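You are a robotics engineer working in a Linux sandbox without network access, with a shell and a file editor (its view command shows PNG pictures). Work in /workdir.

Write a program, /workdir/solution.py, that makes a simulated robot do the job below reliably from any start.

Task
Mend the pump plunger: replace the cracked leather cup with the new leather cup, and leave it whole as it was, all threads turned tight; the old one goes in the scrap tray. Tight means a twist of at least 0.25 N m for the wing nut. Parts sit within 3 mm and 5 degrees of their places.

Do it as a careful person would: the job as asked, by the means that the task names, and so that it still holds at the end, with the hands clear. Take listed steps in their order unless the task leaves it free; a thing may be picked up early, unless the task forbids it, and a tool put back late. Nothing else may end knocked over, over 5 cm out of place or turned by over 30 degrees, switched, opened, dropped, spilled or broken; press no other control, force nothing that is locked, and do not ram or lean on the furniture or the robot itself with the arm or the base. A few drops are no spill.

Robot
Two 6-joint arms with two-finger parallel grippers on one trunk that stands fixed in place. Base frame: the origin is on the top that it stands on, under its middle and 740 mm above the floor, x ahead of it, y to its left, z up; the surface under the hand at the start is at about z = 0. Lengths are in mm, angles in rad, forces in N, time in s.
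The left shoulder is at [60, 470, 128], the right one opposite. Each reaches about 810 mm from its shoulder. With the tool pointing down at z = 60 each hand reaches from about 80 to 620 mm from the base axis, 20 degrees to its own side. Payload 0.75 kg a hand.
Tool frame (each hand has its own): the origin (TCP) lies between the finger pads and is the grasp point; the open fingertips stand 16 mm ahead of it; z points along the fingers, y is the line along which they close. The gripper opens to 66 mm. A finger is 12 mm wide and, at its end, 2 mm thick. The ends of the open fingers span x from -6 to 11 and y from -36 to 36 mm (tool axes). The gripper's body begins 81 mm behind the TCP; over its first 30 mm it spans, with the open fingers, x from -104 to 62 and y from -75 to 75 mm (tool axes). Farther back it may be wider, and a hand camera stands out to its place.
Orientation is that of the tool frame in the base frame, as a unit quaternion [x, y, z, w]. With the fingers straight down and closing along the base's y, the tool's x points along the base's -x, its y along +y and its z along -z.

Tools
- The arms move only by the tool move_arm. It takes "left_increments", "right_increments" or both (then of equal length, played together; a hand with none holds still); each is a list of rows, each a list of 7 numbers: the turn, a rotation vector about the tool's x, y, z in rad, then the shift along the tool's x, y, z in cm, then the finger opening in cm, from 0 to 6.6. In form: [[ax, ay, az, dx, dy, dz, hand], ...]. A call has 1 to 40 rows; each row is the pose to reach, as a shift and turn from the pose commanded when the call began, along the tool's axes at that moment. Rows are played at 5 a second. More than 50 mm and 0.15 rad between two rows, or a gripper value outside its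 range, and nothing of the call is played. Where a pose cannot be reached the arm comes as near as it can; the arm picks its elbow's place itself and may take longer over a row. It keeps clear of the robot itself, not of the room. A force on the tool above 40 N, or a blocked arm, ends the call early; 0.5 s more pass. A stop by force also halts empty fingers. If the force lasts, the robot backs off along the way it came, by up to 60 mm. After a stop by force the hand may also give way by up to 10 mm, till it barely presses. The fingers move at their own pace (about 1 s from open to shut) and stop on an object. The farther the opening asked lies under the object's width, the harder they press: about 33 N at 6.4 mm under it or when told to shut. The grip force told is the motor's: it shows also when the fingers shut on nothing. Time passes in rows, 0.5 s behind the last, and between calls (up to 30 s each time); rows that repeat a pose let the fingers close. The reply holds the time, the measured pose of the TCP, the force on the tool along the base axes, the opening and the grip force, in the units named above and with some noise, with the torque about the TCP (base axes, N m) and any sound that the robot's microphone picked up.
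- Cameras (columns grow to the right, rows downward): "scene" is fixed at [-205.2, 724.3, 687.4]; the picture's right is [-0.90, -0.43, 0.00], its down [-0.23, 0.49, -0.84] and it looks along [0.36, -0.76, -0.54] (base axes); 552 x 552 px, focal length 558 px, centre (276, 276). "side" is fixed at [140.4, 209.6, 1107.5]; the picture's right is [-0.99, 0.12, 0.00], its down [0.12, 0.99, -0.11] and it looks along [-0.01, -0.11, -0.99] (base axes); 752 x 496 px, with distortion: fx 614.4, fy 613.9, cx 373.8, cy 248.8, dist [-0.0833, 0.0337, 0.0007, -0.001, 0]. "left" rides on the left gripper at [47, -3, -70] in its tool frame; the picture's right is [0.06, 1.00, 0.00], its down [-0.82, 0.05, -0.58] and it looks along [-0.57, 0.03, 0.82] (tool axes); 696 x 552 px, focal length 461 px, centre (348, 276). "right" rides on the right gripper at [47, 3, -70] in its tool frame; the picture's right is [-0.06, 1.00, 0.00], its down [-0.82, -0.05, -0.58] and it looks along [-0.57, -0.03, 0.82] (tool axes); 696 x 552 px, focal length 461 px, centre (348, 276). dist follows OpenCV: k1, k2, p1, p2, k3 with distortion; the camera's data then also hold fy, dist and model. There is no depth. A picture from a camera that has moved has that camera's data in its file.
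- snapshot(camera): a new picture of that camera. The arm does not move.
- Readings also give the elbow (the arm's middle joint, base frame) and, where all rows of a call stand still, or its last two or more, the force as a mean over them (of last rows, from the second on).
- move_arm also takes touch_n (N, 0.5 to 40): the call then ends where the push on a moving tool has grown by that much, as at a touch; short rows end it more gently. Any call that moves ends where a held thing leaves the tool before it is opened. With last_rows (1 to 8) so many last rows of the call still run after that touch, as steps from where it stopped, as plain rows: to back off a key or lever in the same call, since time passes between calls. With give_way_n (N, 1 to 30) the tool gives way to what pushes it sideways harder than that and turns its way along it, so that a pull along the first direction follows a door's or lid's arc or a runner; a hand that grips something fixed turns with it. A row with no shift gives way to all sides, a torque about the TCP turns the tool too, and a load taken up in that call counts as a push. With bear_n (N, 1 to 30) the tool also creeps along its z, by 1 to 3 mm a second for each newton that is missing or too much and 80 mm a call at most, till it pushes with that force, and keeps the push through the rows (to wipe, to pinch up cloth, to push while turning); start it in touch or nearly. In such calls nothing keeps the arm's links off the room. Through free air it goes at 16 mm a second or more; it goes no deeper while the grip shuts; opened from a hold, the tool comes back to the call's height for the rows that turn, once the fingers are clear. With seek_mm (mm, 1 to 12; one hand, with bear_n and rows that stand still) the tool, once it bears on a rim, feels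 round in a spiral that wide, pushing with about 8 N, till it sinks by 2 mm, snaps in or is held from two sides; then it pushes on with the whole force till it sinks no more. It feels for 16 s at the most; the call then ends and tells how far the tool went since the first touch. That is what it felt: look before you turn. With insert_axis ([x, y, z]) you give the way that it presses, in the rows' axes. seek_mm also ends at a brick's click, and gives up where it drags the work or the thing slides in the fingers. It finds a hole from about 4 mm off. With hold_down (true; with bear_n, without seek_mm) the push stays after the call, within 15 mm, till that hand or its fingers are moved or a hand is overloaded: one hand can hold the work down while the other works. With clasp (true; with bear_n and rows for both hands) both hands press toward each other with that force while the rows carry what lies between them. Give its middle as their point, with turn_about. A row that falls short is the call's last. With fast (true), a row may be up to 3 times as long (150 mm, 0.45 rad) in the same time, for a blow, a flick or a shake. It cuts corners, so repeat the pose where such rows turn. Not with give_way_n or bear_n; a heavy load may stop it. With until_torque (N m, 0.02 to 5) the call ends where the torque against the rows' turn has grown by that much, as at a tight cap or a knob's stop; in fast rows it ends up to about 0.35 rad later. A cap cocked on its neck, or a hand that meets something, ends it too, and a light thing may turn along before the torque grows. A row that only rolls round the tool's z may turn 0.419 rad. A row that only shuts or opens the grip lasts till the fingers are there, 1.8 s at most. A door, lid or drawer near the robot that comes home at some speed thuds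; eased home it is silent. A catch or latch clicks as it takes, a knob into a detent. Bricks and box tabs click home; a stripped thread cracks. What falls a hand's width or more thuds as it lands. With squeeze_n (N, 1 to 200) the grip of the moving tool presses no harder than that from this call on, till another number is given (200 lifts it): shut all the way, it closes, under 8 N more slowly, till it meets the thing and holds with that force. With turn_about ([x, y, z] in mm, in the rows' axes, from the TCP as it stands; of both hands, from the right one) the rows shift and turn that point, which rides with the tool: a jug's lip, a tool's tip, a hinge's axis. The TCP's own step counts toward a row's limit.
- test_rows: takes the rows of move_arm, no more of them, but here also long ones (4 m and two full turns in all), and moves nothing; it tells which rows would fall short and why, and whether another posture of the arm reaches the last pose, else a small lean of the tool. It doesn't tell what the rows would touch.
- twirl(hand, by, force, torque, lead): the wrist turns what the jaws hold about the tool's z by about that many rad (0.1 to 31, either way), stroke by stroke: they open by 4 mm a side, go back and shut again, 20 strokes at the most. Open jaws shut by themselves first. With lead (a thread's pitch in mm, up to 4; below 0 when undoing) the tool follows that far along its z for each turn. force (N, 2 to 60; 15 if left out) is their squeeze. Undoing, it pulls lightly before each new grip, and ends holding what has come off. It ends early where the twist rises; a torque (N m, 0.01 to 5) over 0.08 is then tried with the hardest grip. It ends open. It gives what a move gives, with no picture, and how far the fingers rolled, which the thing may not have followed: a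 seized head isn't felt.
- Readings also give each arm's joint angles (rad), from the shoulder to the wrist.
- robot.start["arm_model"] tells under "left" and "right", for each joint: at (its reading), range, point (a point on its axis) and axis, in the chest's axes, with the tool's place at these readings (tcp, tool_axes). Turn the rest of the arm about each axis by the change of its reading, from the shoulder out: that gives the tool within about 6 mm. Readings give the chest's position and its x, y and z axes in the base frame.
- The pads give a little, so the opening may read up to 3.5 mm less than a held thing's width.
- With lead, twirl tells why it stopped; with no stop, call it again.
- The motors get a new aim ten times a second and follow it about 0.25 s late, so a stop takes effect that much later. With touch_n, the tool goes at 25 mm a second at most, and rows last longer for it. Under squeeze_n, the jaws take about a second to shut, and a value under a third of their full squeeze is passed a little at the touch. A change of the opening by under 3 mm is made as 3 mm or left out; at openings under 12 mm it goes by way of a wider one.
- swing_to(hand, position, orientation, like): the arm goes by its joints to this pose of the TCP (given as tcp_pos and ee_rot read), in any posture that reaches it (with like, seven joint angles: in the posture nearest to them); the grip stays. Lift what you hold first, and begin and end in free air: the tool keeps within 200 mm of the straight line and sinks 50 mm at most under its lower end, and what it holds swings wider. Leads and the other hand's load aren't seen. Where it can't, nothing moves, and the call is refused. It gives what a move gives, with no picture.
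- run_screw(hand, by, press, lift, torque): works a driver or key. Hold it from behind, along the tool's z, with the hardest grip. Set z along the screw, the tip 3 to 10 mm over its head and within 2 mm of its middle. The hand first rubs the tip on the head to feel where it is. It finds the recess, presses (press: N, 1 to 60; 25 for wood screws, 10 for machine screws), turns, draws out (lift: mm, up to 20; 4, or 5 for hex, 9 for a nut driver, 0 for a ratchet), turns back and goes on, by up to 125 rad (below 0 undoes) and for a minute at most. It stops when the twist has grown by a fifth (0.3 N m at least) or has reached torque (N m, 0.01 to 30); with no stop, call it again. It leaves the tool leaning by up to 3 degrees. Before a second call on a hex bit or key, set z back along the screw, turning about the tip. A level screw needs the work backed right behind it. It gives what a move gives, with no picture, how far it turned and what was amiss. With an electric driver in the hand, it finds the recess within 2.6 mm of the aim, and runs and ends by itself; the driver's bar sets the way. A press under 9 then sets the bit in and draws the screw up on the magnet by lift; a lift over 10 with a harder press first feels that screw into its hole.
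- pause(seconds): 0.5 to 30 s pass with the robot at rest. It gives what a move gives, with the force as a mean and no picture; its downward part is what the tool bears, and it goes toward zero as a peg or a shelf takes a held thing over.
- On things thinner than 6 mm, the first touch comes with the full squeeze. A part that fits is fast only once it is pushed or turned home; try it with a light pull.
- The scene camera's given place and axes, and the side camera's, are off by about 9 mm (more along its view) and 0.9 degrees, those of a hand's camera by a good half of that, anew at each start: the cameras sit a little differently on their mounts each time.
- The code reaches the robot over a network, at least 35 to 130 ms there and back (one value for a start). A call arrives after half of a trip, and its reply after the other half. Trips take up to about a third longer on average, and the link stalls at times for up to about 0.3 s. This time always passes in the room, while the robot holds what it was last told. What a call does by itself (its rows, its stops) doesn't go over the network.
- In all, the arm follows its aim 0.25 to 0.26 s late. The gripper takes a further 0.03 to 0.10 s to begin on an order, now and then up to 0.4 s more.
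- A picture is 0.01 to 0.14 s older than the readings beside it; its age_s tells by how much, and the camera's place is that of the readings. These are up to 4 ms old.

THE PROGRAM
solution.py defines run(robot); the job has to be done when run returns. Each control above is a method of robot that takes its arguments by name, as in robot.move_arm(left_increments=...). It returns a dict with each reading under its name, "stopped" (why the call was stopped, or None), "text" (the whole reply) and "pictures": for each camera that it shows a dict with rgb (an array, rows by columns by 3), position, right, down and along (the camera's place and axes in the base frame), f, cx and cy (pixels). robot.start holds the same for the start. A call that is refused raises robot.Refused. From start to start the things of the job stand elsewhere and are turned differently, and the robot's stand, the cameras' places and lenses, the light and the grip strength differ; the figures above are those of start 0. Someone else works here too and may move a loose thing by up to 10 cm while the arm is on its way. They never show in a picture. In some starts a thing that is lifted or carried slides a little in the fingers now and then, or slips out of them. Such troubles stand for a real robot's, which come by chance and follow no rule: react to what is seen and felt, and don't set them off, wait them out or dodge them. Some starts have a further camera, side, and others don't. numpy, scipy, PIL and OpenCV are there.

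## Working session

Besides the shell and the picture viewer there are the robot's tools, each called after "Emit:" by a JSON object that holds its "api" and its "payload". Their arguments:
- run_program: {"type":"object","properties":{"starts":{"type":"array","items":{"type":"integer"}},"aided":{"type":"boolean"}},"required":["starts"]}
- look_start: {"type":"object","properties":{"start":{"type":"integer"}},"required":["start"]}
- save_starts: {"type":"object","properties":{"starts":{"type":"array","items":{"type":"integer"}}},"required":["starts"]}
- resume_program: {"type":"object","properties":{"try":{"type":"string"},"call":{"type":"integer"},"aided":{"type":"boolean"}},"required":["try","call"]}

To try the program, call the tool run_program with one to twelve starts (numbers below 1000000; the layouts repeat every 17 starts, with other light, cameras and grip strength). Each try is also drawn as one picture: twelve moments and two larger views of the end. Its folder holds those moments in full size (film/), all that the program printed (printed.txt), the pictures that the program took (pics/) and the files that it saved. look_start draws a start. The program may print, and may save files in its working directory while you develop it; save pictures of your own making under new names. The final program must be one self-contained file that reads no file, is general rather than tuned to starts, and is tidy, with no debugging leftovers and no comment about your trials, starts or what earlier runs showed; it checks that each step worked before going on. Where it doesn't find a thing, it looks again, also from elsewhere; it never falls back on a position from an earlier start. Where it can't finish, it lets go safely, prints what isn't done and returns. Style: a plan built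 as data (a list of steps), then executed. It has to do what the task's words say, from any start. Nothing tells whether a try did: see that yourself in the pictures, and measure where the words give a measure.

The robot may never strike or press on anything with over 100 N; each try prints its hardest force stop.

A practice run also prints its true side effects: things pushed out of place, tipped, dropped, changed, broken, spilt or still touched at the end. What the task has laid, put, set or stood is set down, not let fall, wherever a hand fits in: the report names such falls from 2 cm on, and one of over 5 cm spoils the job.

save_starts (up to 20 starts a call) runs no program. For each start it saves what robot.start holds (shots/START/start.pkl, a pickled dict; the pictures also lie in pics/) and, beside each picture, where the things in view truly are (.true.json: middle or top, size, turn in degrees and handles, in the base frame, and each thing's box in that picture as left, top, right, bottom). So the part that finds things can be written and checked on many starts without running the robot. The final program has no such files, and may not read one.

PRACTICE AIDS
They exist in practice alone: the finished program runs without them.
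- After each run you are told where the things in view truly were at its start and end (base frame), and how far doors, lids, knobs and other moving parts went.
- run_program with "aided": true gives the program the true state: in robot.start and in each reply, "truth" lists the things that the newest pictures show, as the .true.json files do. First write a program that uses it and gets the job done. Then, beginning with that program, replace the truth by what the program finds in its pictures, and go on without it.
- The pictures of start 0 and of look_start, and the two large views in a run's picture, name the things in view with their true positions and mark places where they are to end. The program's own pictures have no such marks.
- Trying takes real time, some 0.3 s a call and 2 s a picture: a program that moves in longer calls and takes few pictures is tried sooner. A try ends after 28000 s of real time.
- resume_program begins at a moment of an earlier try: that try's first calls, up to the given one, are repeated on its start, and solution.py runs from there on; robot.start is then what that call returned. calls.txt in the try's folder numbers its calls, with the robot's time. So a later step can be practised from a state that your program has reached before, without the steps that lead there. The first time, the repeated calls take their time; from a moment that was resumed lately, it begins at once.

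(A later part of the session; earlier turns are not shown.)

```bash
cd /workdir && wc -l src/*.py && cat src/a_head.py src/b_shapes.py
```

```text
  106 src/a_head.py
  105 src/b_shapes.py
  276 src/c_view.py
  396 src/d_arm.py
  173 src/e_space.py
  642 src/f_job.py
 1698 total
"""Mend the pump plunger: swap the cracked leather cup for the new one.

Lengths are in mm, angles in rad, and places in the base frame. A thing's place is the
middle of its underside as it stands upright.
"""
from collections import namedtuple
from functools import cached_property
from itertools import chain, islice

import cv2
import numpy as np
from scipy import ndimage
from scipy.spatial.transform import Rotation

DEG = np.pi / 180
UP = np.array([0.0, 0.0, 1.0])


class Trouble(Exception):
    """A step did not work."""


# ---------------------------------------------------------------- geometry

def turn(vector):
    return cv2.Rodrigues(np.array(vector, float))[0]


def turn_of(R):
    return Rotation.from_matrix(R).as_rotvec()


def wrap(angle, period=2 * np.pi):
    return (angle + period / 2) % period - period / 2


def heading(angle):
    return np.array([np.cos(angle), np.sin(angle), 0.0])


def bearing(vector):
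    return np.arctan2(vector[1], vector[0])


def apart(a, b):
    """Distance in the plan view."""
    return np.hypot(a[0] - b[0], a[1] - b[1])


def at_height(point, z):
    return np.array([point[0], point[1], z], float)


def square_grid(centre, reach, cell):
    span = np.arange(-reach, reach + cell, cell)
    return np.dstack(np.meshgrid(centre[0] + span, centre[1] + span, indexing="ij"))


def robust_fit(residuals, start, sigma, centre=None, scale=1.0, rounds=4):
    """Gauss-Newton with Cauchy weights and a normal prior of spread sigma."""
    x = np.array(start, float)
    sigma = np.asarray(sigma, float)
    centre = x.copy() if centre is None else centre
    for _ in range(rounds):
        r, weight = residuals(x)
        J = np.column_stack([(residuals(x + step * 1e-4)[0] - r) * 1e4 for step in np.diag(sigma)])
        w = weight / (1 + (r / scale) ** 2)
        step = np.linalg.solve(J.T @ (J * w[:, None]) + np.eye(len(x)),
                               J.T @ (w * r) + (x - centre) / sigma)
        x -= step * sigma
    return x


class Pose(namedtuple("Pose", "yaw p lean", defaults=[0.0])):
    """A hand's pose: the bearing of its camera side, its TCP, and how far it leans to that side."""

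    def raised(self, by):
        return self._replace(p=self.p + UP * by)

    def at_height(self, z):
        return self._replace(p=at_height(self.p, z))


class Fit(namedtuple("Fit", "R p share")):
    """A thing's pose, and the share of its outline that a picture bears out."""

    @property
    def yaw(self):
        return bearing(self.R[:, 0])

    @property
    def tilt(self):
        return np.arccos(np.clip(self.R[2, 2], -1, 1))

    @property
    def fallen(self):
        return self.tilt > 45 * DEG

    @property
    def upside_down(self):
        return self.tilt > 160 * DEG


def upright(p, yaw=0.0, share=0.0):
    return Fit(turn(UP * yaw), np.array(p, float), share)


# ---------------------------------------------------------------- shapes
# A shape is a list of convex solids (points, colour), lowest first. The colour names the
# picture signal that rises into the solid; a "rim" is any edge, and None only hides others.

def rounded_box(x, y, z, radius):
    bounds = np.array([x, y, z], float)
    ways = [heading(a * DEG) * np.cos(b * DEG) + UP * np.sin(b * DEG)
            for b in (0, 30, 60) for a in (0, 30, 60, 90)] + [UP]
    corner = np.diff(bounds).ravel() / 2 - radius + radius * np.array(ways)
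    signs = [(a, b, c) for a in (-1, 1) for b in (-1, 1) for c in (-1, 1)]
    return np.concatenate([bounds.mean(1) + corner * sign for sign in signs])


def lathe(*profile):
    """Rings of (radius, z)."""
    ring = np.array([heading(a) for a in np.arange(0, 360, 5) * DEG])
    return np.concatenate([ring * radius + UP * z for radius, z in profile])


def wing(side):
    outline = [(8, 1), (18.7, 6.3), (26.9, 17.2), (26.9, 21.5), (21.1, 26.5), (17.5, 23.8), (8, 14.5)]
    return np.array([(side * r, y, z) for r, z in outline for y in (-2.25, 2.25)], float)


def placed(shape, R, p):
    return [(points @ R.T + p, colour) for points, colour in shape]


def fingers(opening):
    """Both fingers in the tool frame, as the hand camera sees their outline."""
    corners = np.array([(16.5, 20.3, -26.2), (8.3, 0.27, 16.5), (-1.5, -0.21, 15.3), (-22.7, 5.87, -41.3)])
    return [(corners + [0, opening / 2, 0]) * [1, side, 1] for side in (-1, 1)]


NUT, COLLAR, PLATE, OLD_CUP, NEW_CUP, TRAY = (
    "wing nut", "collar", "follower plate", "cracked cup", "new cup", "scrap tray")

# A part: its shape, the colour, radius and height of the patch by which it is spotted, its
# radius and height, the heights of its bore's mouth and of its seat on the rod, the force
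# to grip it with, the openings that then tell of a proper hold, and the other ways
# it can lie, as a tilt and a turn about its own axis in degrees.
Kind = namedtuple("Kind", "shape colour patch bulk mouth seat squeeze width sides")
CUP = lathe((29.1, 0), (29.1, 12), (28.3, 15), (25, 18))
KINDS = {
    NUT: Kind([(lathe((11.9, 0), (10, 15.2)), "dark"), (wing(1), "dark"), (wing(-1), "dark")],
              "dark", (11, 10), (27, 27), 0, 150.0, 200, (18.5, 24.5), [(100, -17), (100, 17), (125, 0), (180, 0)]),
    COLLAR: Kind([(lathe((12.8, 0.5), (12.8, 11)), "rim"), (lathe((6.5, 12)), "rim")],
                 "steel", (13, 11), (13, 12), 0, 138.0, 25, (21, 27), [(90, 0)]),
    PLATE: Kind([(lathe((23.9, 1.5), (23.9, 8), (22.7, 10)), "brass"),
                 (lathe((12, 16)), "rim"), (lathe((6.5, 16)), "rim")],
                "brass", (24, 9), (24, 16), 0, 122.0, 25, (41, 49), [(180, 0)]),
    OLD_CUP: Kind([(CUP, "worn"), (lathe((6.4, 18)), "rim")],
                  "worn", (29, 13), (29, 18), 15, 104.0, 12, (48, 60), [(180, 0)]),
    NEW_CUP: Kind([(CUP, "orange"), (lathe((6.4, 18)), "rim")],
                  "orange", (29, 13), (29, 18), 15, 104.0, 12, (48, 60), [(180, 0)]),
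}
WING_TIPS = 19.4      # their height on the nut
WING_SPAN = (47, 57)
STUD_TOP = 163.9
THREAD_TOP = 160.4
PITCH = 1.75
TRAY_FLOOR = 4.0

# The vise in its own frame: the plunger rod at the origin, x toward the handle.
VISE = [(rounded_box((-75.8, 86.1), (-50.9, 50.9), (0, 10.9), 4.8), "blue"),
        (rounded_box((-60.5, 75.6), (-28.4, 28.4), (5, 42), 5.6), "blue"),
        (rounded_box((13.9, 40.6), (-40.3, 40.3), (41, 73.7), 4.7), "blue"),
        (rounded_box((-40.3, -13.9), (-40.3, 40.3), (41, 73.7), 4.7), "blue"),
        (rounded_box((-14, 14), (-42, 42), (50, 75), 1), None),
        (rounded_box((75, 110), (-8, 8), (20, 38), 1), None),
        (rounded_box((92, 108), (-62, 62), (24, 34), 1), None)]


def vise_shape(stack):
    """The vise with these parts on the rod. Loose ones have play, so then the stud counts instead."""
    parts = [solid for name in stack if name != NUT
             for solid in placed(KINDS[name].shape[:1], np.eye(3), UP * KINDS[name].seat)]
    if NUT in stack:
        return VISE + parts + [(lathe((13, 138), (13, 176)), None)]
    below = [(points, None) for points, _ in parts] or [(lathe((23.4, 109), (23.4, 115.2)), "brass")]
    return VISE + below + [(lathe((6.5, 120), (6.5, THREAD_TOP)), None), (lathe((5.0, STUD_TOP)), "rim")]


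def lowest(shape, R):
    """How far the shape reaches below its origin when it is turned so."""
    return -min((points @ R[2]).min() for points, _ in shape)


def lies(name, side, level, eye, centre):
    """Poses of a part at rest on this side, turned all ways, whose patch the eye sees in line with the centre."""
    kind = KINDS[name]
    tipped = turn([side[0] * DEG, 0, 0]) @ turn(UP * side[1] * DEG)
    span = 360 if side[0] % 180 else 180 if name == NUT else 1
    height = level + lowest(kind.shape, tipped) + tipped[2, 2] * kind.patch[1]
    patch = centre + (eye - centre) * (height - centre[2]) / (eye[2] - centre[2])
    turns = [turn(UP * yaw) @ tipped for yaw in np.arange(0, span, 15) * DEG]
    return [Fit(R, patch - R[:, 2] * kind.patch[1], 0.0) for R in turns]


def squeezed(name, opening):
    """A part's shape between the fingers, where leather gives way."""
    (body, colour), *rest = KINDS[name].shape
    return [(body * [1, min((opening + 1) / 58, 1) if body is CUP else 1, 1], colour), *rest]
```

```bash
cd /workdir && cat src/c_view.py
```

```text
# ---------------------------------------------------------------- pictures

class Lens:
    def __init__(self, picture):
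        self.focus = np.array([picture["f"], picture.get("fy") or picture["f"]], float)
        self.centre = np.array([picture["cx"], picture["cy"]], float) - 0.5
        self.dist = picture.get("dist")

    def bend(self, xy):
        if self.dist is None:
            return xy
        k1, k2, p1, p2, k3 = self.dist
        x, y = xy[..., 0], xy[..., 1]
        rr = np.minimum(x * x + y * y, 1.0)
        gain = 1 + rr * (k1 + rr * (k2 + rr * k3))
        return np.stack([x * gain + 2 * p1 * x * y + p2 * (rr + 2 * x * x),
                         y * gain + 2 * p2 * x * y + p1 * (rr + 2 * y * y)], -1)

    def project(self, pose, points):
        local = (points - pose[1]) @ pose[0]
        return self.centre + self.focus * self.bend(local[..., :2] / np.maximum(local[..., 2:], 5))


class Edges:
    """Outline points of a model, each with the edge pixel found for it."""

    def __init__(self, points, pixels, normals, solid, sought):
        self.points, self.pixels, self.normals = points, pixels, normals
        self.solid, self.sought = solid, sought
        self.weights = np.full(len(points), 60 / max(len(points), 15))

    def gaps(self, lens, pose, points=None):
        points = self.points if points is None else points
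        return ((lens.project(pose, points) - self.pixels) * self.normals).sum(1)


def peaks(score, grid, near, reach, spacing, least):
    """Up to four (score, place) maxima within reach of a place."""
    score = score * (np.linalg.norm(grid - near[:2], axis=2) < reach)
    found = []
    while len(found) < 4 and score.max() > least:
        around = np.linalg.norm(grid - grid[np.unravel_index(score.argmax(), score.shape)], axis=2) < spacing
        found.append((score.max(), np.r_[grid[around & (score > 0.93 * score.max())].mean(0), 0]))
        score = score * ~around
    return found


class View:
    """A picture and the best known pose of its camera."""

    def __init__(self, picture):
        self.rgb = np.asarray(picture["rgb"])
        self.lens = Lens(picture)
        axes = np.column_stack([picture["right"], picture["down"], picture["along"]])
        self.pose = Rotation.from_matrix(axes).as_matrix(), np.array(picture["position"], float)
        self.size = np.array(self.rgb.shape[1::-1])
        self.hidden = np.zeros(self.rgb.shape[:2], np.uint8)

    def project(self, points):
        return self.lens.project(self.pose, np.asarray(points, float))

    def sample(self, image, pixels, outside=0.0):
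        return ndimage.map_coordinates(image, [pixels[..., 1], pixels[..., 0]], order=1, cval=outside)

    def hide(self, polygon):
        """Leave this part of the picture, and a little more, out of all fits."""
        corners = [np.round(polygon).astype(np.int32)]
        cv2.fillPoly(self.hidden, corners, 1)
        cv2.polylines(self.hidden, corners, True, 1, 9)

    def hide_balls(self, balls):
        for centre, radius in zip(balls[:, :3], balls[:, 3]):
            if (centre - self.pose[1]) @ self.pose[0][:, 2] > 2 * radius:
                cv2.circle(self.hidden, self.project(centre).astype(int).tolist(), int(radius * self.scale(centre)), 1, -1)

    def shows(self, pixels, border=4):
        inside = ((pixels > border) & (pixels < self.size - 1 - border)).all(-1)
        spots = np.where(inside[..., None], pixels, 0).astype(int)
        return inside & (self.hidden[spots[..., 1], spots[..., 0]] == 0)

    @cached_property
    def signals(self):
        """Images that rise steeply into things of each colour."""
        r, g, b = cv2.split(self.rgb.astype(np.float32))
        total = r + g + b + 30
        maps = {"blue": 4 * np.clip((b - r) / total, -0.2, 0.05), "brass": (r + g - 2 * b) / 200,
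                "dark": -np.log(total), "worn": np.log(b + 10) / 2 - np.log(r + 10),
                "orange": 6 * (r - g) / total, "rim": (g + b) / 240,
                "finger": (np.min([r, g, b], 0) - 2 * np.max([r, g, b], 0)) / 150}
        return {name: cv2.GaussianBlur(m, (0, 0), 0.7) for name, m in maps.items()}

    @cached_property
    def colours(self):
        """Masks of each colour, judged against the wood of the table under this light."""
        r, g, b = cv2.split(cv2.GaussianBlur(self.rgb.astype(np.float32), (0, 0), 1) + 4)
        red, yellow, light = np.log(r / g), np.log(g / b), np.log(r + g + b)
        warm = (red > 0.05) & (red < 0.38) & (yellow > 0.19) & (yellow < 0.55) & (light > 5)
        wood = [np.median(m[warm]) for m in (red, yellow, light)] if warm.sum() > 2000 else (0.2, 0.32, 5.7)
        red, yellow, light = red - wood[0], yellow - wood[1], light - wood[2]
        masks = {"wood": (abs(red) < 0.07) & (abs(yellow) < 0.12) & (light > -0.8),
                 "orange": (abs(red - 0.29) < 0.12) & (abs(yellow - 0.17) < 0.15),
                 "red": (red > 0.25) & (yellow < 0.02),
                 "blue": (red + yellow < -0.88) & (red < -0.35),
                 "brass": (yellow > 0.2) & (abs(red) < 0.17),
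                 "dark": (light < -0.4) & (red < -0.12),
                 "worn": (light < -0.1) & (abs(red + 0.07) < 0.12) & (abs(yellow + 0.27) < 0.13),
                 "steel": (light > 0.15) & (yellow < -0.17)}
        masks["ground"] = masks["wood"] | masks["red"]
        return {name: mask.astype(np.float32) for name, mask in masks.items()}

    def share(self, colour, grid, z, inner, outer):
        """For each point of a square grid, the seen share of a ring round it that has this colour."""
        cell = grid[1, 0, 0] - grid[0, 0, 0]
        pixels = self.project(np.dstack([grid, np.full(grid.shape[:2], z)]))
        seen = self.shows(pixels, 0).astype(np.float32)
        span = np.arange(-(outer // cell), outer // cell + 1) * cell
        radii = np.hypot(*np.meshgrid(span, span))
        ring = ((radii >= inner) & (radii <= outer)).astype(np.float32)
        have, seen = (cv2.filter2D(m, -1, ring / ring.sum(), borderType=cv2.BORDER_CONSTANT)
                      for m in (self.sample(self.colours[colour], pixels) * seen, seen))
        return have / np.maximum(seen, 0.6)

    def outline(self, shape, gap=5.0):
        """Visible points of each solid's outline: (solid, points, pixels, normals)."""
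        hulls = []
        for points, _ in shape:
            pixels = self.project(points)
            order = cv2.convexHull(pixels.astype(np.float32), returnPoints=False).ravel()
            corners = pixels[order]
            sides = np.roll(corners, -1, 0) - corners
            lengths = np.maximum(np.linalg.norm(sides, axis=1), 1e-9)
            hulls.append((order, corners, sides, lengths, sides[:, ::-1] * [1, -1] / lengths[:, None]))
        for i, ((points, colour), (order, corners, sides, lengths, normals)) in enumerate(zip(shape, hulls)):
            if colour is None or not 10 < lengths.sum() < 6000:
                continue
            ends = np.r_[0, np.cumsum(lengths)]
            along = np.linspace(0, ends[-1], max(30, int(ends[-1] / gap)), endpoint=False)
            k = np.searchsorted(ends, along, "right") - 1
            part = ((along - ends[k]) / lengths[k])[:, None]
            a, b = points[order[k]], points[np.roll(order, -1)[k]]
            depth_a, depth_b = [(end - self.pose[1]) @ self.pose[0][:, 2:] for end in (a, b)]
            spots = a + (b - a) * part * depth_a / (part * depth_a + (1 - part) * depth_b)
            pixels = self.project(spots)
            seen = self.shows(pixels)
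            for j, (_, others, _, _, outward) in enumerate(hulls):
                if j > i or (j < i and shape[j][1] == colour != "rim"):
                    seen &= (pixels @ outward.T - (others * outward).sum(1)).max(1) > 3
            yield i, spots[seen], pixels[seen], normals[k][seen]

    def nearest_edge(self, colour, pixels, normals, reach):
        """Where the colour's signal falls most steeply along each normal."""
        steps = np.arange(-reach - 1, reach + 1.01, 0.5)
        line = np.clip(pixels[:, None] + normals[:, None] * steps[:, None], 0, self.size - 1)
        values = self.sample(self.signals[colour], line)
        fall, steps = values[:, :-2] - values[:, 2:], steps[1:-1]
        fall = abs(fall) if colour == "rim" else fall
        best = np.clip(np.argmax(fall * np.exp(-0.5 * (steps / reach) ** 2), 1), 1, len(steps) - 2)
        a, b, c = (fall[np.arange(len(best)), best + k] for k in (-1, 0, 1))
        shift = steps[best] + 0.5 * np.clip(0.5 * (a - c) / np.minimum(a - 2 * b + c, -1e-6), -1, 1)
        return pixels + normals * shift[:, None], b > 0.04

    def edges(self, shape, reach):
        found, sought = [(np.zeros((0, 3)), np.zeros((0, 2)), np.zeros((0, 2)), np.zeros(0, int))], 0
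        for i, points, pixels, normals in self.outline(shape):
            sought += len(points)
            if len(points):
                pixels, good = self.nearest_edge(shape[i][1], pixels, normals, reach)
                found.append((points[good], pixels[good], normals[good], np.full(good.sum(), i)))
        return Edges(*map(np.concatenate, zip(*found)), sought)

    def contrast(self, shape, width):
        """A quick measure of how well the shape's outline parts its colour from the rest."""
        total = 0.0
        for i, _, pixels, normals in self.outline(shape, 8.0):
            inside, outside = (self.sample(self.signals[shape[i][1]], np.clip(pixels + w * normals, 0, self.size - 1))
                               for w in (-width, width))
            total += np.clip(abs(inside - outside) if shape[i][1] == "rim" else inside - outside, -0.4, 0.4).sum()
        return total

    def scale(self, point):
        """Pixels to a millimetre at this point."""
        return self.lens.focus[0] / max((point - self.pose[1]) @ self.pose[0][:, 2], 40)

    def align(self, shape, guess, sigma, reach):
        """Lay the shape on the picture from this pose on; sigma bounds the shift and the turn."""
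        def pose(x):
            return turn(x[3:]) @ guess.R, guess.p + x[:3]

        def gaps(x):
            R, p = pose(x)
            return edges.gaps(self.lens, self.pose, points @ R.T + p), edges.weights

        x = np.zeros(6)
        for reach in np.geomspace(max(reach, 4), 3, 4):
            edges = self.edges(placed(shape, *pose(x)), reach)
            if len(edges.points) < 12:
                return guess._replace(share=0.0)
            points = (edges.points - pose(x)[1]) @ pose(x)[0]
            x = robust_fit(gaps, x, np.maximum(sigma, 1e-4), np.zeros(6), max(reach / 4, 0.6), 3)
        tolerance = max(1.2, 0.4 * self.scale(guess.p))
        return Fit(*pose(x), np.sum(abs(gaps(x)[0]) < tolerance) / max(edges.sought, 30))

    def match(self, shape, guesses, sigma, slack, keep=3):
        """The best fit from the most promising of these guesses, each good to slack mm."""
        reach = min(slack * self.scale(guesses[0].p), 30)
        if len(guesses) > keep:
            guesses = sorted(guesses, key=lambda g: -self.contrast(placed(shape, g.R, g.p), max(reach / 2, 2)))
        return max((self.align(shape, guess, sigma, reach) for guess in guesses[:keep]), key=lambda fit: fit.share)

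    def spot_vise(self, near, reach):
        """(score, place) where brass stands over blue."""
        grid = square_grid(near, reach + 70, 5)
        score = self.share("blue", grid, 40, 0, 65) * self.share("brass", grid, 128, 0, 24)
        return peaks(score, grid, near, reach, 100, 0.02)

    def find_vise(self, stack, near, yaws, tilt):
        """The fit of the vise near a place, for a camera whose tilt is known this well."""
        places = [place for _, place in self.spot_vise(near, 110)] or [near]
        guesses = [upright(places[0] + [x, y, 0], yaw) for yaw in yaws for x in (-7, 7) for y in (-7, 7)]
        return self.match(vise_shape(stack), guesses, [20, 20, 12, tilt, tilt, 0.15], 14, 6)

    def handle_share(self, fit):
        """How much steel shows where the vise at this pose has its handle."""
        bar = np.mgrid[88:112:2, -60:61:2, 29:30].reshape(3, -1).T
        return self.sample(self.colours["steel"], self.project(bar @ fit.R.T + fit.p)).mean()

    def anchor(self, seen, true):
        """Move the camera so that what was seen at one pose stands at its true one."""
        R = true.R @ seen.R.T
        self.pose = R @ self.pose[0], true.p + R @ (self.pose[1] - seen.p)

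    def surround(self, shape):
        """The share of a ring round the shape that is in view and shows bare ground."""
        points = np.concatenate([points for points, _ in shape])
        width = 2 + 2.5 * self.scale(points.mean(0))
        return sum(self.sample(self.colours["ground"], pixels + width * normals).sum()
                   for _, _, pixels, normals in self.outline([(points, "rim")], np.inf)) / 30

    def find(self, name, near, reach):
        """Fits of this part within reach of a place and on that level, their share cut by what crowds or hides them."""
        kind, level = KINDS[name], near[2]
        radius, height = kind.patch
        grid = square_grid(near, reach + radius + 30, radius / 6)
        patch = self.share(kind.colour, grid, level + height, 0, radius)
        score = (patch > 0.3) * patch * self.share("ground", grid, level, 1.25 * radius + 6, 1.25 * radius + 20)
        for blob, place in peaks(score, grid, near, reach, 2 * radius, 0.15):
            fits = []
            for side in ((0, 0), *kind.sides):
                guesses = lies(name, side, level, self.pose[1], at_height(place, level + height))
                sway = 0.04 * bool(side[0] % 180)
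                fit = self.match(kind.shape, guesses, [6, 6, 1, sway, sway, 0.2 * (len(guesses) > 1)], radius / 4 + 1)
                fits.append(fit._replace(share=fit.share - 0.1 * bool(side[0])))
            fit = max(fits, key=lambda fit: fit.share)
            yield fit._replace(share=(2 * fit.share + blob) / 3 * self.surround(placed(kind.shape, fit.R, fit.p)))

    def tray_votes(self, grid):
        """1 where the picture is red over a tray's whole height, -1 where it shows the table."""
        red, wood = ([self.sample(self.colours[colour], self.project(np.dstack([grid, np.full(grid.shape[:2], z)])))
                      for z in (3, 25)] for colour in ("red", "wood"))
        return np.minimum(*red) - np.maximum(*wood)


def find_tray(views, near, reach):
    """The fit of the red rectangle that these pictures agree on; of equal ones, the nearest."""
    grid = square_grid(near, reach + 100, 4)
    votes = np.clip(sum(view.tray_votes(grid) for view in views), -1, 1).astype(np.float32)
    distance = np.linalg.norm(grid - near[:2], axis=2)
    fits = []
    for yaw in np.arange(0, np.pi, 7.5 * DEG):
        kernel = (abs(square_grid((0, 0), 96, 4) @ turn(UP * yaw)[:2, :2]) < (72, 57)).all(2).astype(np.float32)
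        score = cv2.filter2D(votes, -1, kernel / kernel.sum(), borderType=cv2.BORDER_CONSTANT)
        score = np.where(distance < reach, score - 1e-4 * distance, -1)
        fits.append(upright(np.r_[grid[np.unravel_index(score.argmax(), score.shape)], 0], yaw, score.max()))
    return max(fits, key=lambda fit: fit.share)
```

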